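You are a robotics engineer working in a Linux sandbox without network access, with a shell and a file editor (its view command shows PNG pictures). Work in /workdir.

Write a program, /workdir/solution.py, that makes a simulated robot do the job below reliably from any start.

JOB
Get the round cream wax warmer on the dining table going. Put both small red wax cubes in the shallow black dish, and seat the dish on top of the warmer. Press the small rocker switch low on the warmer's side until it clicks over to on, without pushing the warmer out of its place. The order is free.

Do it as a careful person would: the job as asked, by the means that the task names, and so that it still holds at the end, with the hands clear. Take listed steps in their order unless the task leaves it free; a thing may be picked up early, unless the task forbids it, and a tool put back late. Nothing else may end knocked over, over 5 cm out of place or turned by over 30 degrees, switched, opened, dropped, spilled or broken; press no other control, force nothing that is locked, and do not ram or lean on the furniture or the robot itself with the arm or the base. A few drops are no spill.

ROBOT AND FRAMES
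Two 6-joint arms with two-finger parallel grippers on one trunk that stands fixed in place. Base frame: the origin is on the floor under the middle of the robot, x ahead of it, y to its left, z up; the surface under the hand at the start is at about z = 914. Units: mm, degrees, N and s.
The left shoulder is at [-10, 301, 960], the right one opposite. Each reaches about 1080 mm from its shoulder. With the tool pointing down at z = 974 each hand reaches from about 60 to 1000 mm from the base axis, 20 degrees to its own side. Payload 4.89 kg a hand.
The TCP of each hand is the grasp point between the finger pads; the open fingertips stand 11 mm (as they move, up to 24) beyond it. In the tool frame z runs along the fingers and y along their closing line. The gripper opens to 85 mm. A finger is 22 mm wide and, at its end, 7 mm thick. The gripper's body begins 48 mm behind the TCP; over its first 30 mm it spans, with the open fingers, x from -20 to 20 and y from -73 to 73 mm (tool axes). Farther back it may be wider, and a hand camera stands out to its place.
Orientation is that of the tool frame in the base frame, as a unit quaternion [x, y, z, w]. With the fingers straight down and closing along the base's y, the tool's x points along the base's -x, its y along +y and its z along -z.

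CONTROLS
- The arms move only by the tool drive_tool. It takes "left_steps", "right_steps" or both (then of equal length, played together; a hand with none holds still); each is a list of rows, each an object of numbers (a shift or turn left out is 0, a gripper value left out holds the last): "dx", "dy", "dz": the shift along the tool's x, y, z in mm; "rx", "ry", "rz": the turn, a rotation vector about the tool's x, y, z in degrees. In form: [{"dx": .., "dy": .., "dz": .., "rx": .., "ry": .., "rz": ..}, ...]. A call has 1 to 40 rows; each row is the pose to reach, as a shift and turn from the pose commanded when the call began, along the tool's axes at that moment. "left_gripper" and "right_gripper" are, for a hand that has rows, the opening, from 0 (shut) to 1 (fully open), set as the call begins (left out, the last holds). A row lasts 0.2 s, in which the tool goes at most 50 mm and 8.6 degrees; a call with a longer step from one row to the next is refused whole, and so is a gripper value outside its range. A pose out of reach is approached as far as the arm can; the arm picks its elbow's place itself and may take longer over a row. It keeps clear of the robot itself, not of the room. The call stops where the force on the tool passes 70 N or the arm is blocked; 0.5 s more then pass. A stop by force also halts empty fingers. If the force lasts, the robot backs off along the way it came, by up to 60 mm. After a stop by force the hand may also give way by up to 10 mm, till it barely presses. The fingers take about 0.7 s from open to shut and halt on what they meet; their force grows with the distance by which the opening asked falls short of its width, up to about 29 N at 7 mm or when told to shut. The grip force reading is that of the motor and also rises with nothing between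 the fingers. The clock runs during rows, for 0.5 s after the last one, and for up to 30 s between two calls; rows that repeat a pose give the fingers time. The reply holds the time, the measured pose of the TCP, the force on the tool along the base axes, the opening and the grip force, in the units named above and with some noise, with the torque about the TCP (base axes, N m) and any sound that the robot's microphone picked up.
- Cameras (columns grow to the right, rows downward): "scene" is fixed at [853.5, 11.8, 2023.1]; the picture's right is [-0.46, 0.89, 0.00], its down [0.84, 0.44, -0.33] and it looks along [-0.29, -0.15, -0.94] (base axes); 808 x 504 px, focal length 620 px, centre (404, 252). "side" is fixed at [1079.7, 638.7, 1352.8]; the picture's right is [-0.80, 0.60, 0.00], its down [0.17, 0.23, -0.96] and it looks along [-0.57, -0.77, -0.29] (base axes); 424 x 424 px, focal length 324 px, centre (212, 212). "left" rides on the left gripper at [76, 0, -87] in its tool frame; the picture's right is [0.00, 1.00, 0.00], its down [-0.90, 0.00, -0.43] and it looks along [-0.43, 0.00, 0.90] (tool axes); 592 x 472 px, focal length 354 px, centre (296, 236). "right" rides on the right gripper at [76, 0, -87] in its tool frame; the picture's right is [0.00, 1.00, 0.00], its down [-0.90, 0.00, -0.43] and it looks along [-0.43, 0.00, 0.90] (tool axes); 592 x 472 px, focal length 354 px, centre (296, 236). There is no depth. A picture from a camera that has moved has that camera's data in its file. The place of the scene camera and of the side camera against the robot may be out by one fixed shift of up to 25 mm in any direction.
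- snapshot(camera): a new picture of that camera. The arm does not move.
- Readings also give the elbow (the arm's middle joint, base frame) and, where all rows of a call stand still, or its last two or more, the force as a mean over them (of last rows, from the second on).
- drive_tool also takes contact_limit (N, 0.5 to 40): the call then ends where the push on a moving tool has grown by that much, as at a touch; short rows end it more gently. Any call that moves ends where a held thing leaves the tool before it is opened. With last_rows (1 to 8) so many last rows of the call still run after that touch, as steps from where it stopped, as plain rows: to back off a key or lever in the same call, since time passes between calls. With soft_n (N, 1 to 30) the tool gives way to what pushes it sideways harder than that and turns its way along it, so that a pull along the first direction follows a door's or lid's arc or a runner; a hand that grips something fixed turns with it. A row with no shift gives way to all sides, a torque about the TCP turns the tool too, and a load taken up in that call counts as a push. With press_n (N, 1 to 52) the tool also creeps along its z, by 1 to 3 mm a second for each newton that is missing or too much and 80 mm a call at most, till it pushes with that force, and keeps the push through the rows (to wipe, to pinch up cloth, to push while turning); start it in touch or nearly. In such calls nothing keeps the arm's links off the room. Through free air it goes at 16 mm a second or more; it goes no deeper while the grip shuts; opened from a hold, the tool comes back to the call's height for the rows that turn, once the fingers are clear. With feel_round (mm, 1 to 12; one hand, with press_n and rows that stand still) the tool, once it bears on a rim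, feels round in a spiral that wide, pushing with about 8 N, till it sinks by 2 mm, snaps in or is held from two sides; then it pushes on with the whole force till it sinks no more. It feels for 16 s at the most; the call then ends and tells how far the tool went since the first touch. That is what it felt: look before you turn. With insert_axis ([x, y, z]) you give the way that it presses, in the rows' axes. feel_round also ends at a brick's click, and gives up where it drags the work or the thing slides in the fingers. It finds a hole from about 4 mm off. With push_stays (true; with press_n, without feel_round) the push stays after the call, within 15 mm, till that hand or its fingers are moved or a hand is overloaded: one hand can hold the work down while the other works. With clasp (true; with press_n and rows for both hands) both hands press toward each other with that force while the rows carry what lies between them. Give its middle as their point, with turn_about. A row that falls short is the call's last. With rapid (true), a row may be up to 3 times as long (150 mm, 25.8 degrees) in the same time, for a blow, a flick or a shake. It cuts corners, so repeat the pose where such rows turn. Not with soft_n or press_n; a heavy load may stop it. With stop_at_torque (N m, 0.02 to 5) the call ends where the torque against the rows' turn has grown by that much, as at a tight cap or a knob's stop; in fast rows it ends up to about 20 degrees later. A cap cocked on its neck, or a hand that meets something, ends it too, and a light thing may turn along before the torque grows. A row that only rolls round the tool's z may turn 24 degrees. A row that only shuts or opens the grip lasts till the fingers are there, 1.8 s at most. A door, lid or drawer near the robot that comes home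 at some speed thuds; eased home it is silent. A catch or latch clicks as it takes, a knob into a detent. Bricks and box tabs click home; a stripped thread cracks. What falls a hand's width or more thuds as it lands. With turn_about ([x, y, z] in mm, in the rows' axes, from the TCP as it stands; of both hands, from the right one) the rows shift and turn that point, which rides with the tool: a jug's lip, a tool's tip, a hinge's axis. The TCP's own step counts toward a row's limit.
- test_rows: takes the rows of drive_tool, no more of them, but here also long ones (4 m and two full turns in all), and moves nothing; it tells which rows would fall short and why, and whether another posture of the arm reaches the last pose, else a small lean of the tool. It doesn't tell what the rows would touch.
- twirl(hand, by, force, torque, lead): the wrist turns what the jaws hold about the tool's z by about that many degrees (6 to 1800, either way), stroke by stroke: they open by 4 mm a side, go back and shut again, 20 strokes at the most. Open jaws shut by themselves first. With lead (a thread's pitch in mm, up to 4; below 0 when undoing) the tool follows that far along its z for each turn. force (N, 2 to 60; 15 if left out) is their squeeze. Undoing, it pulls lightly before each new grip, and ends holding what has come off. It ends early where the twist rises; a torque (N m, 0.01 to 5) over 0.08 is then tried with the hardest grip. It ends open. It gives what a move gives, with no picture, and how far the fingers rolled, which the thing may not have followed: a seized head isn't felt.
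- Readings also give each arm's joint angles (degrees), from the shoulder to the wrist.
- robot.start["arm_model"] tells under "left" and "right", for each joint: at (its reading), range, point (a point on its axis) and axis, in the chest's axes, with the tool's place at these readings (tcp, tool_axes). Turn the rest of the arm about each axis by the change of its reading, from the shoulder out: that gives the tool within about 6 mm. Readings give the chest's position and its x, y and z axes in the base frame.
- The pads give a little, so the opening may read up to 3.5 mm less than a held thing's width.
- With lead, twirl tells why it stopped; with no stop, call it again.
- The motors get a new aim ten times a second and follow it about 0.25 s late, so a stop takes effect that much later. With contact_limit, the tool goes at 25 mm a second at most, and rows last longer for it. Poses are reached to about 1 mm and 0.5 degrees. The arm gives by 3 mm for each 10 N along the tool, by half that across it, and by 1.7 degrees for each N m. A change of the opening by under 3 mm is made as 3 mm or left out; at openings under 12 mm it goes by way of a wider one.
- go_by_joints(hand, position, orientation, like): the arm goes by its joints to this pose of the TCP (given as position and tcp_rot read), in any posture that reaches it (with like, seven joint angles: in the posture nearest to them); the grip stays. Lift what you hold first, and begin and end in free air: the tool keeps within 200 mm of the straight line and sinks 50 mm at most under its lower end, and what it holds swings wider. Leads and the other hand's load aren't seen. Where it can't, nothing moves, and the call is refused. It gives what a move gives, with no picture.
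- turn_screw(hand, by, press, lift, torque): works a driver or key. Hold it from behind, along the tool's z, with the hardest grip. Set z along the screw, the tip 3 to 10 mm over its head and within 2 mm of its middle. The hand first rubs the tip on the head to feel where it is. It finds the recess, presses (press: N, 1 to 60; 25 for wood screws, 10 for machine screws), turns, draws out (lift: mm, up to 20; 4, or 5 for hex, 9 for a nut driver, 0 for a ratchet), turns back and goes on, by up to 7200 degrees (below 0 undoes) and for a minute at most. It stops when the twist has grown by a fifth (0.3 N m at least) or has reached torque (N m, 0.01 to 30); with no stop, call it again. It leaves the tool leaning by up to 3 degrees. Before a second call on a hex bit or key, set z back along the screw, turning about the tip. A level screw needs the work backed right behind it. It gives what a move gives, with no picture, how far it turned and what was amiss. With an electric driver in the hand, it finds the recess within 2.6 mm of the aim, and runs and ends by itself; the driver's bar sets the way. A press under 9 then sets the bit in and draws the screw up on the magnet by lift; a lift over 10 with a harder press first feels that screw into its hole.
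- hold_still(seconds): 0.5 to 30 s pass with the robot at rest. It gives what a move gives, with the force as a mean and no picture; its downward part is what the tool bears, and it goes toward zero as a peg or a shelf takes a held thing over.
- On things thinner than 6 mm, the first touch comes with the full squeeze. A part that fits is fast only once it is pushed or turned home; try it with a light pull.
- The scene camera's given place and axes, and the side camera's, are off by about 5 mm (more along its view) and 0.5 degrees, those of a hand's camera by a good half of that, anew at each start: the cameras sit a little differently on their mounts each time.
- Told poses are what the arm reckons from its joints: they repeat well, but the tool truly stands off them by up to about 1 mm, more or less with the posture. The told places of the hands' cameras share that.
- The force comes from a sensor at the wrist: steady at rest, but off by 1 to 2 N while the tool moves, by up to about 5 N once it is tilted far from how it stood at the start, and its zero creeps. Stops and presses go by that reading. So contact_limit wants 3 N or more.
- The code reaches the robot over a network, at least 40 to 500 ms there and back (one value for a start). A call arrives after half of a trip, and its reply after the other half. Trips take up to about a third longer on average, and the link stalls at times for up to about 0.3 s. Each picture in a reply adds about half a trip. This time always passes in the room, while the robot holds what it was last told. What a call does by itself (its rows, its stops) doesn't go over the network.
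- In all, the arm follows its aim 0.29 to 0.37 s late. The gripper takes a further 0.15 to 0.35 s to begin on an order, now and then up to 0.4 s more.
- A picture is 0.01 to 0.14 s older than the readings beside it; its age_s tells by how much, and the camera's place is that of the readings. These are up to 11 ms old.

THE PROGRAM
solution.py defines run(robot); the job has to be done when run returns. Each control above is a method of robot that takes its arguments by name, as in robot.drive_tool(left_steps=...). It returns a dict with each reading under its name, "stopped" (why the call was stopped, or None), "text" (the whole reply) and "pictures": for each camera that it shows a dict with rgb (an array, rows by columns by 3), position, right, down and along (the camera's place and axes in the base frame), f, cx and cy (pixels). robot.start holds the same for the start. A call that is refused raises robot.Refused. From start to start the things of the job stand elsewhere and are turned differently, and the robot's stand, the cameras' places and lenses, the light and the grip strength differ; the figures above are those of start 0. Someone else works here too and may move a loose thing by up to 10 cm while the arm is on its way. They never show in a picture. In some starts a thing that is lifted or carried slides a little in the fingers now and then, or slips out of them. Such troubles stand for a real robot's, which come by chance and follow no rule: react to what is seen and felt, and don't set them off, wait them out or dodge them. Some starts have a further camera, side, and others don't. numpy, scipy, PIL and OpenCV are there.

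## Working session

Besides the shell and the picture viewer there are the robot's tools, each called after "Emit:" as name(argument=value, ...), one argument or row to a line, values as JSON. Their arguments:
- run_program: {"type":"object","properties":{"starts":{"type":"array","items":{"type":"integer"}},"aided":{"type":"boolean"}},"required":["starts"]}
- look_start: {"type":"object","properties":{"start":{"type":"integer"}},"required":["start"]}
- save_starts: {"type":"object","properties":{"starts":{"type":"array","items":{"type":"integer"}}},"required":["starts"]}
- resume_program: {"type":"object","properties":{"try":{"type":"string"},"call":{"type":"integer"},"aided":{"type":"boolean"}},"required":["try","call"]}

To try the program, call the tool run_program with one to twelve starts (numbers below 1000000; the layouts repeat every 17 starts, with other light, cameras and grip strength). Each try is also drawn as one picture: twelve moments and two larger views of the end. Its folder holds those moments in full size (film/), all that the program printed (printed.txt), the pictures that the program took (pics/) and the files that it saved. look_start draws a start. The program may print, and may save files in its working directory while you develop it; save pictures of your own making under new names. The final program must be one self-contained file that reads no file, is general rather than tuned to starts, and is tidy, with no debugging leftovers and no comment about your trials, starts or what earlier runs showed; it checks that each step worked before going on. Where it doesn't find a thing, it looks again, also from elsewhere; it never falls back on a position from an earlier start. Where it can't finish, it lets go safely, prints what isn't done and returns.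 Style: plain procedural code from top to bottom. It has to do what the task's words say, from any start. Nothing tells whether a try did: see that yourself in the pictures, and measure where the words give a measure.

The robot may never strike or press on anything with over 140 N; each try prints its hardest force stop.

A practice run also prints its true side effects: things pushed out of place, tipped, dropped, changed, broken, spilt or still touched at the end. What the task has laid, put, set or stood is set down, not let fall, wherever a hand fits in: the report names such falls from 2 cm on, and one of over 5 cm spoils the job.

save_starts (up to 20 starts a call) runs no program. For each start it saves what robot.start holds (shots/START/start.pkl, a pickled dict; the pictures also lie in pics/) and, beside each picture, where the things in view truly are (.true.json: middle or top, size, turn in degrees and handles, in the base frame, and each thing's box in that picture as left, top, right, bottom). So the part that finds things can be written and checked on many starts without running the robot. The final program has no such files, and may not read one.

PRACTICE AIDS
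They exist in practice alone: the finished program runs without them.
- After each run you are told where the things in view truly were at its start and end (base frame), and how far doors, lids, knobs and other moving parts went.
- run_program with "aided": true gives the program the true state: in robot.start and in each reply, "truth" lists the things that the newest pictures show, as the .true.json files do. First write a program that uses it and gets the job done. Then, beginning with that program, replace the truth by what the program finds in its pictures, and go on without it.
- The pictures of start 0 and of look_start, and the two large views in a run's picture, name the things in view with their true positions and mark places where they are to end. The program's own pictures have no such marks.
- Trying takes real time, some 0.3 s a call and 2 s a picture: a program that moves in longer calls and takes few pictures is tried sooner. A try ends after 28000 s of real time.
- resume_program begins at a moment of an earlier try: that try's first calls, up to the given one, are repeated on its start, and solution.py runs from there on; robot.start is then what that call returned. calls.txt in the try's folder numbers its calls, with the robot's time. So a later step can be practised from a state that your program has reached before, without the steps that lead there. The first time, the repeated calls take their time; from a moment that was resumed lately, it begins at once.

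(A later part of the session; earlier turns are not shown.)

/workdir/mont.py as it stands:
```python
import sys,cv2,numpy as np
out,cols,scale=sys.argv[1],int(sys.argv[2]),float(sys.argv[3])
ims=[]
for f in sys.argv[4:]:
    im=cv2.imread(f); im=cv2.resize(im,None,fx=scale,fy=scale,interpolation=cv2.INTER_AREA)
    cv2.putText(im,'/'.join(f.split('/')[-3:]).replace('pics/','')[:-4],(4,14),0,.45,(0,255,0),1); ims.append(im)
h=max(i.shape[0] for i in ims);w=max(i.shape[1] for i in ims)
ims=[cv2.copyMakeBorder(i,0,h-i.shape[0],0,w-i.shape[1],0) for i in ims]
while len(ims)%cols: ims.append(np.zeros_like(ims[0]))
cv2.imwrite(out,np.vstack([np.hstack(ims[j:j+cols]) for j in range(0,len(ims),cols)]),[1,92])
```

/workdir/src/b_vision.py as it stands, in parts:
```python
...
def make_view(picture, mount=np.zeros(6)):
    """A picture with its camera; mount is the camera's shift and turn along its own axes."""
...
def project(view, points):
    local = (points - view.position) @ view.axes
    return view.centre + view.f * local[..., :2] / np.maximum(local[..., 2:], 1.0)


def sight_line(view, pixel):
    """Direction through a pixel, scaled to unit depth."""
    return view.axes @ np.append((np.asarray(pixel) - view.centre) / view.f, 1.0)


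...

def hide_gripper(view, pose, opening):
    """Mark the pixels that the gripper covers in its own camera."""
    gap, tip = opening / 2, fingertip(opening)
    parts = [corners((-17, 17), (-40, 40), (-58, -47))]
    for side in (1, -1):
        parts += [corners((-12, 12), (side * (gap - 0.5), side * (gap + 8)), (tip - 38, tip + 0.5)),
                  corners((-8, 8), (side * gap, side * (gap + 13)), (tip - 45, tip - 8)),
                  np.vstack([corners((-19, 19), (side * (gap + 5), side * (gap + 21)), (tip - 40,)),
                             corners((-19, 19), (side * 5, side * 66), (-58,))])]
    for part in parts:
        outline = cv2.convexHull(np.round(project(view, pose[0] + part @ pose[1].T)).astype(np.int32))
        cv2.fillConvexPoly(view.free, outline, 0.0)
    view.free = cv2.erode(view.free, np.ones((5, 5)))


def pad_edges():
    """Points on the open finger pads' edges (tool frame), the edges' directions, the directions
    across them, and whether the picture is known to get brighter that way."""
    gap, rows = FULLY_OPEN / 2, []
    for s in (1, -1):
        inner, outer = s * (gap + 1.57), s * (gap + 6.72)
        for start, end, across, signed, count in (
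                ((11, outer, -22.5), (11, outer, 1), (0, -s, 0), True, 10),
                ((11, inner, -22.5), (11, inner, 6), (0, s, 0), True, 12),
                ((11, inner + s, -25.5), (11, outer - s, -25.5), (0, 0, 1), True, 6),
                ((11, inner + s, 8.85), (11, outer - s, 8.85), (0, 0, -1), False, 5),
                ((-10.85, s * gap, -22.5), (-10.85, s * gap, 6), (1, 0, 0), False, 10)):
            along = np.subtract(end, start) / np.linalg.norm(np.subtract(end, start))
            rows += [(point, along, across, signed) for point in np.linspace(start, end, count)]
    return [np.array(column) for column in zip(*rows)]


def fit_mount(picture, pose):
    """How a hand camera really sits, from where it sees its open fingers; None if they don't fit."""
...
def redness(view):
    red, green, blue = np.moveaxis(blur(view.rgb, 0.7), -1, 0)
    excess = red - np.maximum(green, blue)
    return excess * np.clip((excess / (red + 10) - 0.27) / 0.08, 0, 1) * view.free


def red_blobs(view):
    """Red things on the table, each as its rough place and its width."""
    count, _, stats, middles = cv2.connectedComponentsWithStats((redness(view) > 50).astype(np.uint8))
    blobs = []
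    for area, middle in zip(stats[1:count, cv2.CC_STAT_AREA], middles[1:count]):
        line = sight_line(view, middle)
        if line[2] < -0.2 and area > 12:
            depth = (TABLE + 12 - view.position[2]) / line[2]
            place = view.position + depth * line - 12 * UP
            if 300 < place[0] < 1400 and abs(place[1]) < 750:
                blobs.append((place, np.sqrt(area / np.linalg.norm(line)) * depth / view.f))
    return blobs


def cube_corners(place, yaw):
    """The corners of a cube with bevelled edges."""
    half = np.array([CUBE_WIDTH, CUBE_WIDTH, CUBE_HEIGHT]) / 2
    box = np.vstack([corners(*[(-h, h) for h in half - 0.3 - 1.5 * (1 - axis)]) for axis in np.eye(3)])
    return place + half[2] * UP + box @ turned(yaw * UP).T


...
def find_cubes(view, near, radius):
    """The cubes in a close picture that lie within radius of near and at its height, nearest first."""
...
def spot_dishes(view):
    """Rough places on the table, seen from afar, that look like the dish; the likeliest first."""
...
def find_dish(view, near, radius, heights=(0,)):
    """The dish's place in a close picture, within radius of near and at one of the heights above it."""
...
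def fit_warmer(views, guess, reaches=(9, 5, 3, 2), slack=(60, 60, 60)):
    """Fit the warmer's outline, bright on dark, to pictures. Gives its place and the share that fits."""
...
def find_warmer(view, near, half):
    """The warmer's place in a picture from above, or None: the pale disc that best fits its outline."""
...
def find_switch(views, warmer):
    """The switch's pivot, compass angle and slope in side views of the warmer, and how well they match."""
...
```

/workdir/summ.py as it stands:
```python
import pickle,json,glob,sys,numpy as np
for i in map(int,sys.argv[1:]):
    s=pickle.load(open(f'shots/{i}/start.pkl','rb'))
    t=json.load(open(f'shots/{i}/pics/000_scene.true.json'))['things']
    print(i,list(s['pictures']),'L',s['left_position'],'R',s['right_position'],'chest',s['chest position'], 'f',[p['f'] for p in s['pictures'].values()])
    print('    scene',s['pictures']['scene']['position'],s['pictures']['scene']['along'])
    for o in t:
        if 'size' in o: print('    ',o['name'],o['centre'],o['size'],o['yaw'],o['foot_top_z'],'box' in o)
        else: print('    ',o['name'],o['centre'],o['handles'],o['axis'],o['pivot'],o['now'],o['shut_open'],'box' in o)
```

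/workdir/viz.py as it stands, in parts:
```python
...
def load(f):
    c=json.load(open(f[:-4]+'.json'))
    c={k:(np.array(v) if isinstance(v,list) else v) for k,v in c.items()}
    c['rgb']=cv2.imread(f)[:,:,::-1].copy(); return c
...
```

```bash
cd /workdir && python summ.py 0 1 2 3 4 5 6 7 8 9 10 11 12 13 14 15 16 | cut -c1-200 && python -c "
import pickle,pprint
s=pickle.load(open('shots/0/start.pkl','rb'))
pprint.pprint(s['arm_model'],width=200); print([k for k in s])"; python mont.py /tmp/m.jpg 3 0.8 shots/{0,1,2,3,4,5,6,7,8}/pics/000_scene.png
```

```text
0 ['scene', 'right', 'left', 'side'] L [380.0, 77.2, 1236.9] R [496.7, -260.2, 1227.6] chest [0.0, 0.0, 959.9] f [619.6, 354.5, 354.5, 324.5]
    scene [ 853.5   11.8 2023.1] [-0.2939 -0.1536 -0.9434]
     wax cube [640.0, 131.0, 923.0] [24.0, 24.0, 18.0] 80.0 [914.0, 932.0] True
     wax dish [431.0, 189.0, 924.0] [92.0, 88.0, 20.0] 132.0 [914.0, 934.0] True
     wax cube [664.0, 54.0, 923.0] [24.0, 24.0, 18.0] 126.0 [914.0, 932.0] True
     wax warmer [850.0, -430.0, 1022.0] [131.0, 131.0, 90.0] -170.0 [977.0, 1067.0] True
     wax warmer switch [789.0, -408.0, 1005.0] [[785.0, -406.0, 1003.0]] [0.34, 0.94, 0.0] [794.0, -410.0, 1007.0] -0.0 [0.0, 40.0] False
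1 ['scene', 'right', 'left', 'side'] L [386.4, 34.1, 1270.8] R [436.5, -351.6, 1227.6] chest [0.1, -0.1, 960.1] f [445.7, 354.5, 354.5, 429.7]
    scene [ 798.5 -219.8 2061.9] [-0.1749  0.0466 -0.9835]
     wax cube [507.0, 155.0, 923.0] [24.0, 24.0, 18.0] -41.0 [914.0, 932.0] True
     wax dish [716.0, -201.0, 924.0] [92.0, 88.0, 20.0] -143.0 [914.0, 934.0] True
     wax cube [635.0, -92.0, 923.0] [24.0, 24.0, 18.0] 137.0 [914.0, 932.0] True
     wax warmer [900.0, -480.0, 1022.0] [131.0, 131.0, 90.0] -170.0 [977.0, 1067.0] True
     wax warmer switch [839.0, -458.0, 1005.0] [[835.0, -456.0, 1003.0]] [0.34, 0.94, 0.0] [844.0, -460.0, 1007.0] -0.0 [0.0, 40.0] False
2 ['scene', 'right', 'left', 'side'] L [382.9, 64.2, 1249.0] R [460.7, -319.4, 1229.1] chest [0.0, -0.1, 960.1] f [545.6, 354.5, 354.5, 506.3]
    scene [ 816.3  -44.9 2035.9] [-0.0462 -0.1318 -0.9902]
     wax cube [821.0, 150.0, 923.0] [24.0, 24.0, 18.0] -89.0 [914.0, 932.0] True
     wax dish [677.0, -116.0, 924.0] [92.0, 88.0, 20.0] 91.0 [914.0, 934.0] True
     wax cube [762.0, -42.0, 923.0] [24.0, 24.0, 18.0] -69.0 [914.0, 932.0] True
     wax warmer [950.0, -480.0, 1022.0] [131.0, 131.0, 90.0] -170.0 [977.0, 1067.0] True
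     wax warmer switch [889.0, -458.0, 1005.0] [[885.0, -456.0, 1003.0]] [0.34, 0.94, 0.0] [894.0, -460.0, 1007.0] -0.0 [0.0, 40.0] False
3 ['scene', 'right', 'left', 'side'] L [387.6, 19.9, 1189.6] R [405.8, -386.7, 1229.7] chest [-0.0, -0.0, 959.9] f [692.4, 354.5, 354.5, 355.7]
    scene [ 742.1 -147.2 1993.4] [-0.22   -0.1795 -0.9589]
     wax cube [600.0, -112.0, 923.0] [24.0, 24.0, 18.0] -10.0 [914.0, 932.0] True
     wax dish [435.0, -33.0, 924.0] [92.0, 88.0, 20.0] 154.0 [914.0, 934.0] True
     wax cube [713.0, -324.0, 923.0] [24.0, 24.0, 18.0] -14.0 [914.0, 932.0] True
     wax warmer [850.0, -430.0, 1022.0] [131.0, 131.0, 90.0] -170.0 [977.0, 1067.0] True
     wax warmer switch [789.0, -408.0, 1005.0] [[785.0, -406.0, 1003.0]] [0.34, 0.94, 0.0] [794.0, -409.0, 1007.0] -0.0 [0.0, 40.0] True
4 ['scene', 'right', 'left', 'side'] L [368.2, 121.4, 1249.1] R [486.7, -278.1, 1237.8] chest [-0.0, -0.3, 960.0] f [525.5, 354.5, 354.5, 457.3]
    scene [ 880.8  118.3 2004.3] [-0.1693 -0.2165 -0.9615]
     wax cube [812.0, 272.0, 923.0] [24.0, 24.0, 18.0] -153.0 [914.0, 932.0] True
     wax dish [785.0, 157.0, 924.0] [92.0, 88.0, 20.0] -103.0 [914.0, 934.0] True
     wax cube [626.0, -11.0, 923.0] [24.0, 24.0, 18.0] -145.0 [914.0, 932.0] True
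     wax warmer [900.0, -430.0, 1022.0] [131.0, 131.0, 90.0] -170.0 [977.0, 1067.0] True
     wax warmer switch [839.0, -408.0, 1005.0] [[835.0, -406.0, 1003.0]] [0.34, 0.94, 0.0] [844.0, -410.0, 1007.0] -0.0 [0.0, 40.0] False
5 ['scene', 'right', 'left', 'side'] L [385.0, 46.8, 1280.1] R [446.8, -338.8, 1238.5] chest [-0.1, 0.1, 959.9] f [549.9, 354.5, 354.5, 360.8]
    scene [ 728.2   47.4 1974. ] [-0.0313 -0.2421 -0.9697]
     wax cube [740.0, -89.0, 923.0] [24.0, 24.0, 18.0] -169.0 [914.0, 932.0] True
     wax dish [691.0, 24.0, 924.0] [92.0, 88.0, 20.0] 85.0 [914.0, 934.0] True
     wax cube [980.0, 121.0, 923.0] [24.0, 24.0, 18.0] 148.0 [914.0, 932.0] True
     wax warmer [950.0, -430.0, 1022.0] [131.0, 131.0, 90.0] -170.0 [977.0, 1067.0] True
     wax warmer switch [889.0, -408.0, 1005.0] [[885.0, -406.0, 1003.0]] [0.34, 0.94, 0.0] [894.0, -410.0, 1007.0] -0.0 [0.0, 40.0] False
6 ['scene', 'right', 'left', 'side'] L [386.8, 26.6, 1216.4] R [440.5, -346.5, 1250.9] chest [0.1, -0.1, 960.1] f [492.9, 354.5, 354.5, 582.5]
    scene [ 758.9 -118.  2007. ] [-0.0608 -0.1553 -0.986 ]
     wax cube [640.0, -99.0, 923.0] [24.0, 24.0, 18.0] 152.0 [914.0, 932.0] True
     wax dish [703.0, -200.0, 924.0] [92.0, 88.0, 20.0] 113.0 [914.0, 934.0] True
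     wax cube [752.0, 142.0, 923.0] [24.0, 24.0, 18.0] 25.0 [914.0, 932.0] True
     wax warmer [900.0, -480.0, 1022.0] [131.0, 131.0, 90.0] -170.0 [977.0, 1067.0] True
     wax warmer switch [839.0, -458.0, 1005.0] [[835.0, -456.0, 1003.0]] [0.34, 0.94, 0.0] [844.0, -460.0, 1007.0] -0.0 [0.0, 40.0] False
7 ['scene', 'right', 'left', 'side'] L [383.4, 60.8, 1246.3] R [355.6, -313.6, 1315.4] chest [0.0, -0.0, 960.0] f [601.9, 354.5, 354.5, 344.0]
    scene [ 681.1  -92.6 2026.5] [-0.0482 -0.101  -0.9937]
     wax cube [608.0, 103.0, 923.0] [24.0, 24.0, 18.0] -110.0 [914.0, 932.0] True
     wax dish [535.0, -229.0, 924.0] [92.0, 88.0, 20.0] 1.0 [914.0, 934.0] True
     wax cube [885.0, 67.0, 923.0] [24.0, 24.0, 18.0] -86.0 [914.0, 932.0] True
     wax warmer [900.0, -430.0, 1022.0] [131.0, 131.0, 90.0] -170.0 [977.0, 1067.0] True
8 ['scene', 'right', 'left', 'side'] L [456.5, 128.2, 1210.5] R [447.8, -338.0, 1222.9] chest [0.2, 0.1, 960.2] f [651.8, 354.5, 354.5, 379.0]
    scene [ 799.3 -113.6 2066.3] [-0.189  -0.0794 -0.9788]
     wax cube [754.0, 163.0, 923.0] [24.0, 24.0, 18.0] 82.0 [914.0, 932.0] True
     wax dish [460.0, 105.0, 924.0] [92.0, 88.0, 20.0] 69.0 [914.0, 934.0] True
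     wax cube [657.0, 63.0, 923.0] [24.0, 24.0, 18.0] 62.0 [914.0, 932.0] True
     wax warmer [900.0, -480.0, 1022.0] [131.0, 131.0, 90.0] -170.0 [977.0, 1067.0] True
     wax warmer switch [839.0, -458.0, 1005.0] [[835.0, -456.0, 1003.0]] [0.34, 0.94, 0.0] [844.0, -460.0, 1007.0] -0.0 [0.0, 40.0] False
9 ['scene', 'right', 'left', 'side'] L [383.7, 60.7, 1283.8] R [522.8, -367.4, 1226.8] chest [-0.1, 0.3, 960.1] f [525.9, 354.5, 354.5, 422.2]
    scene [ 697.9 -356.8 2044.1] [ 0.0096  0.1855 -0.9826]
     wax cube [691.0, -133.0, 923.0] [24.0, 24.0, 18.0] 10.0 [914.0, 932.0] True
     wax dish [529.0, -78.0, 924.0] [92.0, 88.0, 20.0] 53.0 [914.0, 934.0] True
     wax cube [827.0, 253.0, 923.0] [24.0, 24.0, 18.0] -124.0 [914.0, 932.0] True
     wax warmer [850.0, -480.0, 1022.0] [131.0, 131.0, 90.0] -170.0 [977.0, 1067.0] True
     wax warmer switch [789.0, -458.0, 1005.0] [[785.0, -456.0, 1003.0]] [0.34, 0.94, 0.0] [794.0, -460.0, 1007.0] -0.0 [0.0, 40.0] False
     pocket change tin lid [843.0, -475.0, 973.0] [[895.0, -475.0, 973.0]] [0.0, -1.0, 0.0] [796.0, -475.0, 970.0] -0.0 [0.0, 108.0] True
     wax warmer plug [770.0, -638.0, 1000.0] [36.0, 40.0, 43.0] 180.0 [980.0, 1020.0] True
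     pocket change tin [841.0, -475.0, 941.0] [150.0, 90.0, 55.0] 90.0 [914.0, 969.0] True
10 ['scene', 'right', 'left', 'side'] L [383.2, 59.0, 1240.8] R [427.6, -362.5, 1274.7] chest [-0.0, 0.1, 960.2] f [559.9, 354.5, 354.5, 535.4]
    scene [ 781.7  -44.8 2009.6] [-0.0592 -0.1598 -0.9854]
     wax cube [764.0, 119.0, 923.0] [24.0, 24.0, 18.0] -12.0 [914.0, 932.0] True
     wax dish [798.0, -263.0, 924.0] [92.0, 88.0, 20.0] -144.0 [914.0, 934.0] True
     wax cube [917.0, 37.0, 923.0] [24.0, 24.0, 18.0] -107.0 [914.0, 932.0] True
     wax warmer [950.0, -430.0, 1022.0] [131.0, 131.0, 90.0] -170.0 [977.0, 1067.0] True
     wax warmer switch [889.0, -408.0, 1005.0] [[885.0, -406.0, 1003.0]] [0.34, 0.94, 0.0] [894.0, -410.0, 1007.0] -0.0 [0.0, 40.0] False
11 ['scene', 'right', 'left', 'side'] L [386.7, 33.6, 1249.9] R [389.7, -402.8, 1217.0] chest [0.1, -0.0, 960.0] f [648.8, 354.5, 354.5, 399.2]
    scene [ 855.8 -127.6 1946.4] [-0.2738 -0.1699 -0.9466]
     wax cube [601.0, -46.0, 923.0] [24.0, 24.0, 18.0] 34.0 [914.0, 932.0] True
     wax dish [619.0, -218.0, 924.0] [92.0, 88.0, 20.0] -150.0 [914.0, 934.0] True
     wax cube [761.0, -23.0, 923.0] [24.0, 24.0, 18.0] -52.0 [914.0, 932.0] True
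     wax warmer [900.0, -480.0, 1022.0] [131.0, 131.0, 90.0] -170.0 [977.0, 1067.0] True
12 ['scene', 'right', 'left', 'side'] L [388.2, 4.3, 1230.9] R [371.7, -294.9, 1302.4] chest [0.0, 0.1, 960.0] f [692.4, 354.5, 354.5, 438.5]
    scene [ 754.2 -219.6 2002. ] [-0.0802 -0.048  -0.9956]
     wax cube [591.0, -30.0, 923.0] [24.0, 24.0, 18.0] 63.0 [914.0, 932.0] True
     wax dish [865.0, -273.0, 924.0] [92.0, 88.0, 20.0] -153.0 [914.0, 934.0] True
     wax cube [760.0, -177.0, 923.0] [24.0, 24.0, 18.0] -77.0 [914.0, 932.0] True
     wax warmer [950.0, -480.0, 1022.0] [131.0, 131.0, 90.0] -170.0 [977.0, 1067.0] True
     wax warmer switch [889.0, -458.0, 1005.0] [[885.0, -456.0, 1003.0]] [0.34, 0.94, 0.0] [894.0, -460.0, 1007.0] -0.0 [0.0, 40.0] True
13 ['scene', 'right', 'left', 'side'] L [378.9, 83.9, 1234.7] R [511.0, -419.8, 1242.7] chest [-0.0, 0.1, 959.9] f [488.8, 354.5, 354.5, 334.7]
    scene [ 628.5  -45.  2016.2] [-0.0037 -0.1024 -0.9947]
     wax cube [640.0, 165.0, 923.0] [24.0, 24.0, 18.0] -25.0 [914.0, 932.0] True
     wax dish [765.0, -190.0, 924.0] [92.0, 88.0, 20.0] -124.0 [914.0, 934.0] True
     wax cube [763.0, 15.0, 923.0] [24.0, 24.0, 18.0] 134.0 [914.0, 932.0] True
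     wax warmer [900.0, -430.0, 1022.0] [131.0, 131.0, 90.0] -170.0 [977.0, 1067.0] True
     wax warmer switch [839.0, -408.0, 1005.0] [[835.0, -406.0, 1003.0]] [0.34, 0.94, 0.0] [844.0, -410.0, 1007.0] -0.0 [0.0, 40.0] False
     wax warmer plug [820.0, -588.0, 1000.0] [36.0, 40.0, 43.0] 180.0 [980.0, 1020.0] True
14 ['scene', 'right', 'left', 'side'] L [464.3, 97.6, 1189.7] R [338.9, -189.3, 1296.7] chest [-0.0, 0.1, 960.1] f [568.2, 354.5, 354.5, 421.7]
    scene [ 880.    87.4 1948.8] [-0.157  -0.2761 -0.9482]
     wax cube [695.0, 16.0, 923.0] [24.0, 24.0, 18.0] -9.0 [914.0, 932.0] True
     wax dish [931.0, 67.0, 924.0] [92.0, 88.0, 20.0] 163.0 [914.0, 934.0] True
     wax cube [897.0, -154.0, 923.0] [24.0, 24.0, 18.0] 142.0 [914.0, 932.0] True
     wax warmer [950.0, -430.0, 1022.0] [131.0, 131.0, 90.0] -170.0 [977.0, 1067.0] True
15 ['scene', 'right', 'left', 'side'] L [468.6, 73.2, 1189.5] R [441.3, -344.7, 1270.5] chest [-0.1, 0.1, 960.1] f [568.7, 354.5, 354.5, 335.2]
    scene [ 619.9 -319.5 2015.8] [ 0.1134  0.2482 -0.9621]
     wax cube [694.0, 274.0, 923.0] [24.0, 24.0, 18.0] -130.0 [914.0, 932.0] True
     wax dish [667.0, -96.0, 924.0] [92.0, 88.0, 20.0] 164.0 [914.0, 934.0] True
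     wax cube [763.0, 123.0, 923.0] [24.0, 24.0, 18.0] 70.0 [914.0, 932.0] True
     wax warmer [900.0, -430.0, 1022.0] [131.0, 131.0, 90.0] -170.0 [977.0, 1067.0] True
     wax warmer switch [839.0, -408.0, 1005.0] [[835.0, -406.0, 1003.0]] [0.34, 0.94, 0.0] [844.0, -410.0, 1007.0] -0.0 [0.0, 40.0] False
16 ['scene', 'right', 'left', 'side'] L [385.6, 42.6, 1287.6] R [483.7, -404.1, 1232.0] chest [-0.1, -0.2, 960.1] f [649.1, 354.5, 354.5, 337.9]
    scene [ 662.6 -171.9 2008.7] [-0.0768 -0.0612 -0.9952]
     wax cube [467.0, -50.0, 923.0] [24.0, 24.0, 18.0] -97.0 [914.0, 932.0] True
     wax dish [774.0, -276.0, 924.0] [92.0, 88.0, 20.0] 112.0 [914.0, 934.0] True
     wax cube [641.0, -272.0, 923.0] [24.0, 24.0, 18.0] -128.0 [914.0, 932.0] True
     wax warmer [900.0, -430.0, 1022.0] [131.0, 131.0, 90.0] -170.0 [977.0, 1067.0] True
     wax warmer switch [839.0, -408.0, 1005.0] [[835.0, -406.0, 1003.0]] [0.34, 0.94, 0.0] [844.0, -409.0, 1007.0] -0.0 [0.0, 40.0] False
     wax warmer plug [820.0, -588.0, 1000.0] [36.0, 40.0, 43.0] -180.0 [980.0, 1020.0] True
{'left': {'at': [30.33, -4.2, 0.0, 80.16, 75.97, 89.98, 30.32],
          'axis': [[0.0, 0.0, -1.0], [0.505, 0.8631, 0.0], [0.0, 0.0, 0.0], [0.505, 0.8631, 0.0], [-0.505, -0.8631, 0.0], [0.8631, -0.505, 0.0001], [0.0, 0.0003, 1.0]],
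          'point': [[60.0, 420.0, 0.0], [-9.7, 300.9, 0.0], [-9.7, 300.9, 0.0], [29.6, 429.7, 423.9], [357.9, 237.6, 518.9], [293.7, 128.0, 518.9], [380.0, 77.4, 418.9]],
          'range': [[-170.0, 170.0], [-95.0, 112.0], [0.0, 0.0], [2.0, 164.0], [-66.0, 273.0], [-170.0, 170.0], [-175.0, 175.0]],
          'slides': [False, False, False, False, False, False, False],
          'tcp': [380.0, 77.4, 276.9],
          'tool_axes': [[-1.0, 0.0003, 0.0], [0.0003, 1.0, -0.0003], [0.0, -0.0003, -1.0]]},
 'right': {'at': [3.38, -4.94, 0.0, 82.22, 77.19, 90.07, 3.45],
           'axis': [[0.0, 0.0, 1.0], [-0.0589, 0.9983, 0.0], [0.0, 0.0, 0.0], [-0.0589, 0.9983, 0.0], [0.0589, -0.9983, 0.0], [-0.9983, -0.0589, 0.0015], [-0.0014, -0.0012, -1.0]],
           'point': [[60.0, -420.0, 0.0], [51.9, -282.2, 0.0], [51.9, -282.2, 0.0], [23.0, -415.2, 423.4], [404.7, -392.7, 509.7], [397.3, -265.9, 509.7], [497.0, -260.1, 409.6]],
           'range': [[-170.0, 170.0], [-95.0, 112.0], [0.0, 0.0], [2.0, 164.0], [-66.0, 273.0], [-170.0, 170.0], [-175.0, 175.0]],
           'slides': [False, False, False, False, False, False, False],
           'tcp': [496.8, -260.3, 267.5],
           'tool_axes': [[-1.0, 0.0013, 0.0014], [0.0013, 1.0, -0.0012], [-0.0014, -0.0012, -1.0]]}}
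['stopped', 'text', 'clock', 'left_position', 'left_tcp_rot', 'left_ft_force', 'left_torque', 'left_opening', 'left_gripper_force', 'left_joint angles', 'left_elbow', 'right_position', 'right_tcp_rot', 'right_ft_force', 'right_torque', 'right_opening', 'right_gripper_force', 'right_joint angles', 'right_elbow', 'chest position', 'chest axes', 'pictures', 'arm_model']
```

View /tmp/m.jpg

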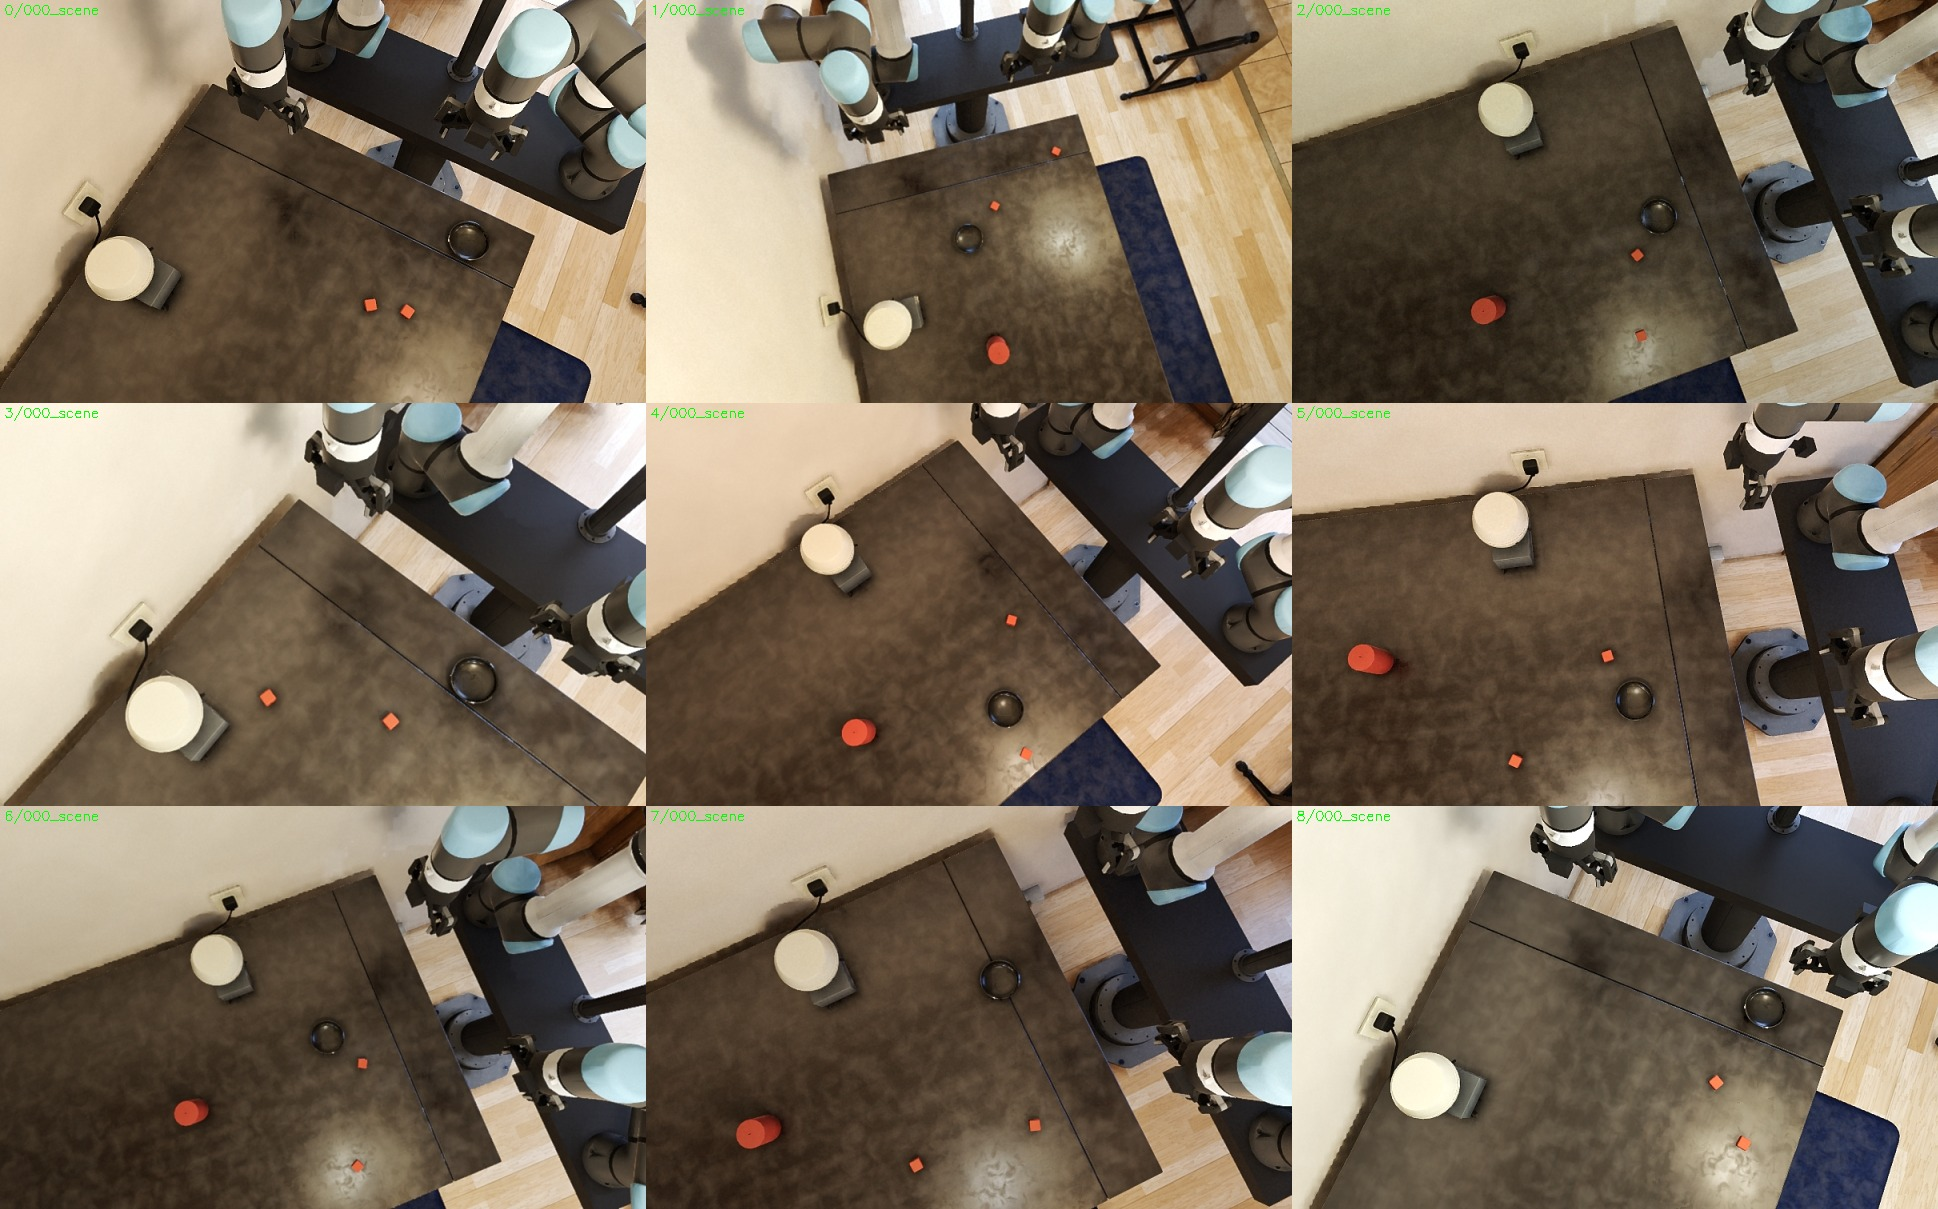

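```bash
cd /workdir && cp -r src src_bak0 && cat > src/a_head.py <<'EOF'
"""Put both wax cubes in the dish, seat the dish on the warmer and switch the warmer on.

Lengths are in mm, angles in degrees, places in the base frame. The place of a cube, of the dish
or of the warmer is the middle of its underside. A pose is a pair: TCP position, rotation matrix.
A stance is a pose as six numbers: TCP position, then yaw, lean and sway (see tool_axes).
"""
import itertools
from types import SimpleNamespace

import cv2
import numpy as np
from scipy.ndimage import map_coordinates
from scipy.optimize import least_squares
from scipy.spatial.transform import Rotation

HANDS = ("left", "right")
UP = np.array([0.0, 0.0, 1.0])
TOOL_DOWN = np.diag([-1.0, 1.0, -1.0])
TABLE = 914.0
FULLY_OPEN = 85.2

CUBE_WIDTH = 24.0
CUBE_HEIGHT = 18.0
DISH_RADIUS = 45.0
DISH_HEIGHT = 20.0
DISH_FLOOR = 4.0
DISH_FLARE = 16.0  # slope of the dish's wall from the upright
WARMER_HEIGHT = 90.0
WARMER_PROFILE = ((44, 0), (53, 10), (58, 20), (61, 30), (65.5, 48), (62, 65), (57, 78), (50, 90))  # radius, height
PIVOT_RADIUS = 59.5  # the switch is a short lever that turns about a level axis in the warmer's wall
PIVOT_HEIGHT = 29.5
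LEVER_SIZE = (13.5, 4.6, 3.6)
LEVER_OFF, LEVER_ON = -20.0, 20.0

CUBE_OPENING, CUBE_RELEASE = 46.0, 33.0
DISH_OPENING = 18.0
LEVER_OPENING = 16.0
HOVER = 45.0  # how far over a grip the hand takes its close look
CARRY = 32.0  # how far over a surface a thing is carried
TOUCH = 3.5  # N
SEAT_TOLERANCE = 6.0


class Setback(Exception):
    """A step did not work; it can be tried again after a fresh look."""


# ---------------------------------------------------------------- geometry

def unit(angle):
    """Level unit vector(s) at a compass angle."""
    angle = np.radians(angle)
    return np.stack([np.cos(angle), np.sin(angle), np.zeros_like(angle)], -1)


def bearing(vector):
    return np.degrees(np.arctan2(vector[..., 1], vector[..., 0]))


def wrap(angle, period=360.0):
    return (angle + period / 2) % period - period / 2


def apart(a, b):
    """Level distance between places."""
    return np.linalg.norm(a[..., :2] - b[..., :2], axis=-1)


def at_height(place, z):
    return np.array([place[0], place[1], z])


def turned(rotation_vector):
    return Rotation.from_rotvec(rotation_vector, degrees=True).as_matrix()


def corners(xs, ys, zs):
    return np.array(list(itertools.product(xs, ys, zs)), float)


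def fingertip(opening):
    """How far the fingertips stand beyond the TCP; they swing forward as they shut."""
    return np.sqrt(57.5 ** 2 - (37 - (FULLY_OPEN - opening) / 2) ** 2) - 33


def tool_axes(angles):
    """The tool pointing down and turned by yaw, its camera behind it. Lean swings the fingers
    forward, sway swings them to the left."""
    yaw, lean, sway = np.moveaxis(np.asarray(angles, float), -1, 0)
    return turned(yaw[..., None] * UP) @ turned(np.stack([sway, -lean, 0 * lean], -1)) @ TOOL_DOWN


def stance_at(place, angles, tool_point=(0, 0, 0)):
    """The stance(s) with these angles that bring a point of the tool to a place."""
    return np.concatenate([place - tool_axes(angles) @ tool_point, angles], -1)


def backed(stance, distance):
    return stance_at(stance[..., :3], stance[..., 3:], (0, 0, distance))


def shifted(stance, shift):
    return stance + np.append(shift, (0, 0, 0))
EOF
python - <<'EOF'
import re
s=open('/workdir/src/b_vision.py').read()
old=s[s.index('def hide_gripper'):s.index('def pad_edges')]
new='''def hide(view, points):
    """Mark the pixels that a convex body covers."""
    hull = cv2.convexHull(np.round(project(view, points)).astype(np.int32))
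    cv2.fillConvexPoly(view.free, hull, 0.0)
    cv2.polylines(view.free, [hull], True, 0.0, 4)


def gripper_parts(opening):
    """The convex parts of the gripper that its own camera sees (tool frame)."""
    gap, tip = opening / 2, fingertip(opening)
    parts = [corners((-17, 17), (-40, 40), (-58, -47))]
    for side in (1, -1):
        parts += [corners((-12, 12), (side * (gap - 0.5), side * (gap + 8)), (tip - 38, tip + 0.5)),
                  corners((-8, 8), (side * gap, side * (gap + 13)), (tip - 45, tip - 8)),
                  np.vstack([corners((-19, 19), (side * (gap + 5), side * (gap + 21)), (tip - 40,)),
                             corners((-19, 19), (side * 5, side * 66), (-58,))])]
    return parts


'''
s=s.replace(old,new)
old=s[s.index('def red_blobs'):s.index('def cube_corners')]
new='''def red_blobs(view):
    """Red things on the table, each as its rough place and its width."""
    count, _, stats, middles = cv2.connectedComponentsWithStats((redness(view) > 50).astype(np.uint8))
    blobs = []
    for area, middle in zip(stats[1:count, cv2.CC_STAT_AREA], middles[1:count]):
        line = sight_line(view, middle)
        if line[2] < -0.2 and area > 12:
            spread = np.sqrt(area / np.linalg.norm(line)) / view.f
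            depth = (TABLE - view.position[2]) / (line[2] - 0.55 * spread)  # its middle is half a width up
            place = at_height(view.position + depth * line, TABLE)
            if 300 < place[0] < 1400 and abs(place[1]) < 750:
                blobs.append((place, spread * depth))
    return blobs


'''
s=s.replace(old,new)
open('/workdir/src/b_vision.py','w').write(s)
EOF
cat > src/c_motion.py <<'EOF'


# ---------------------------------------------------------------- reach and room

def read_arm(start, hand):
    """An arm's joints and tool in the base frame, as they stand at the start."""
    model = {key: np.array(value, float) for key, value in start["arm_model"][hand].items()}
    chest, axes = np.array(start["chest position"]), np.array(start["chest axes"])
    return SimpleNamespace(at=model["at"], limits=model["range"], points=chest + model["point"] @ axes,
                           axes=model["axis"] @ axes, tcp=chest + model["tcp"] @ axes,
                           tool=(model["tool_axes"] @ axes).T)


def arm_frames(arm, joints):
    """For rows of joint angles: the joints' places and axes, the TCP and the tool's axes."""
    turn, shift = np.tile(np.eye(3), (len(joints), 1, 1)), np.zeros((len(joints), 3))
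    points, axes = [], []
    for point, axis, change in zip(arm.points, arm.axes, (joints - arm.at).T):
        points.append(turn @ point + shift)
        axes.append(turn @ axis)
        turn = turn @ turned(change[:, None] * axis)
        shift = points[-1] - turn @ point
    return np.stack(points, 1), np.stack(axes, 1), turn @ arm.tcp + shift, turn @ arm.tool


def solve_arm(arm, stances):
    """For each stance: the joints' places, and how many degrees the joints keep from their limits."""
    goal, joints = tool_axes(stances[:, 3:]), np.tile(arm.at, (len(stances), 1))
    for _ in range(22):
        points, axes, tcp, tool = arm_frames(arm, joints)
        error = np.hstack([stances[:, :3] - tcp, 300 * Rotation.from_matrix(goal @ tool.swapaxes(1, 2)).as_rotvec()])
        slopes = np.concatenate([np.cross(axes, tcp[:, None] - points), 300 * axes], 2)
        step = slopes @ np.linalg.solve(slopes.swapaxes(1, 2) @ slopes + 600 * np.eye(6), error[..., None])
        joints = joints + np.degrees(step[..., 0]).clip(-18, 18)
    joints[:, -1] = wrap(joints[:, -1])
    spare = np.minimum(joints - arm.limits[:, 0], arm.limits[:, 1] - joints)[:, arm.axes.any(1)].min(1)
    return points, np.where(np.linalg.norm(error, axis=1) < 2, spare, -np.inf)


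def arm_balls(points, stances):
    """Balls that cover forearm, wrist, gripper body and hand camera: their middles and radii."""
    body = np.array([(0, 0, -242), (0, 0, -175), (0, 0, -125), (0, 0, -85), (76, 0, -97), (0, 46, -58), (0, -46, -58)])
    body = stances[:, None, :3] + body @ tool_axes(stances[:, 3:]).swapaxes(1, 2)
    links = np.stack([points[:, 3], points[:, 3:5].mean(1), points[:, 4], points[:, 5]], 1)
    return np.concatenate([links, body], 1), np.array([65, 50, 58, 58, 58, 45, 45, 40, 30, 25, 25])


def finger_balls(opening):
    """Balls that cover the fingers, as rows of middle (tool frame) and radius."""
    gap, tip = opening / 2, fingertip(opening)
    pads = corners((-7, 0, 7), (-gap - 4, gap + 4), tip - np.array([4, 13, 22, 31]))
    knuckles = corners((-6, 6), (-gap - 12, gap + 12), (tip - 46,))
    return np.vstack([np.insert(pads, 3, 4, 1), np.insert(knuckles, 3, 13, 1)])


def obstacles(job, level=TABLE, but=None):
    """All known things higher than level, but one, as upright posts: rows of x, y, top and radius."""
    posts = [(*place + 110 * UP, 55) for place in job.bystanders]
    if job.warmer is not None:
        posts += [(*job.warmer + WARMER_HEIGHT * UP, 68), (*job.warmer, 100)]  # the second is what it stands on
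    if job.dish is not None and job.dish is not but:
        rim = job.dish.place + DISH_HEIGHT * UP + (DISH_RADIUS - 2) * unit(np.arange(0, 360, 10))
        posts += [(*point, 2.5) for point in rim]
    for cube in job.loose + job.inside:
        if cube is not but:
            quarters = cube.place + CUBE_HEIGHT * UP + 9 * unit(cube.yaw + np.arange(45, 360, 90))
            posts += [(*point, 6.5) for point in quarters]
    return np.array([post for post in posts if post[2] > level + 1] + [(0, 0, 0, 0)], float)


def room(job, hand, stances, opening, posts, load=None, spare=16):
    """For each stance: how far arm, hand and load keep from the posts, the table, the parked arm and
    the wall that the warmer is plugged into. Minus infinity where it is out of reach."""
    points, slack = solve_arm(job.arms[hand], stances)
    middles, radii = arm_balls(points, stances)
    gaps = middles[..., 2] - TABLE - radii
    parked, sizes = job.parked_balls[other(hand)]
    gaps = np.minimum(gaps, (np.linalg.norm(middles[:, :, None] - parked, axis=-1) - sizes).min(-1) - radii - 25)
    if job.warmer is not None:
        wall = max(abs(job.warmer[1]), abs(job.arms[hand].points[0, 1])) + 170
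        gaps = np.minimum(gaps, wall - np.sign(job.warmer[1]) * middles[..., 1] - radii)
    small = finger_balls(opening) if load is None else np.vstack([finger_balls(opening), load.balls])
    middles = np.concatenate([middles, stances[:, None, :3] + small[:, :3] @ tool_axes(stances[:, 3:]).swapaxes(1, 2)], 1)
    beside, above = apart(middles[:, :, None], posts) - posts[:, 3], middles[:, :, None, 2] - posts[:, 2]
    near = np.maximum(beside, above).min(-1) - np.append(radii, small[:, 3])
    return np.where(slack > spare, np.minimum(gaps.min(1), near.min(1)), -np.inf)


def choose(job, hand, stances, costs, gaps, ample=20):
    """The cheapest clear stance as (cost, hand, stance) in a list, which is empty if none is clear.
    Tight room and a long turn of the wrist add to the cost."""
    turn = unwound(job, hand, stances)[:, 3] - hand_stance(job, hand)[3]
    costs = costs + 0.08 * np.abs(turn) + 8 * (hand != job.hand) + 80 * (1 - np.clip(gaps / ample, 0, 1)) ** 2
    best = np.where(gaps > 0, costs, np.inf).argmin()
    return [(costs[best], hand, stances[best])] if gaps[best] > 0 else []


def cheapest(options, what):
    if not options:
        raise Setback(f"no hand can get at {what}")
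    return min(options, key=lambda option: option[0])[1:]


# ---------------------------------------------------------------- moving

def other(hand):
    return HANDS[1 - HANDS.index(hand)]


def facing(job, hand, place):
    """The compass angle from an arm's base to a place."""
    return bearing(place[..., :3] - job.arms[hand].points[0])


def unwound(job, hand, stance):
    """The same stance(s), with the yaw counted the way that the wrist can turn."""
    stance, ahead = np.array(stance, float), facing(job, hand, stance)
    stance[..., 3] = ahead + wrap(stance[..., 3] - ahead)
    return stance


def hand_pose(job, hand):
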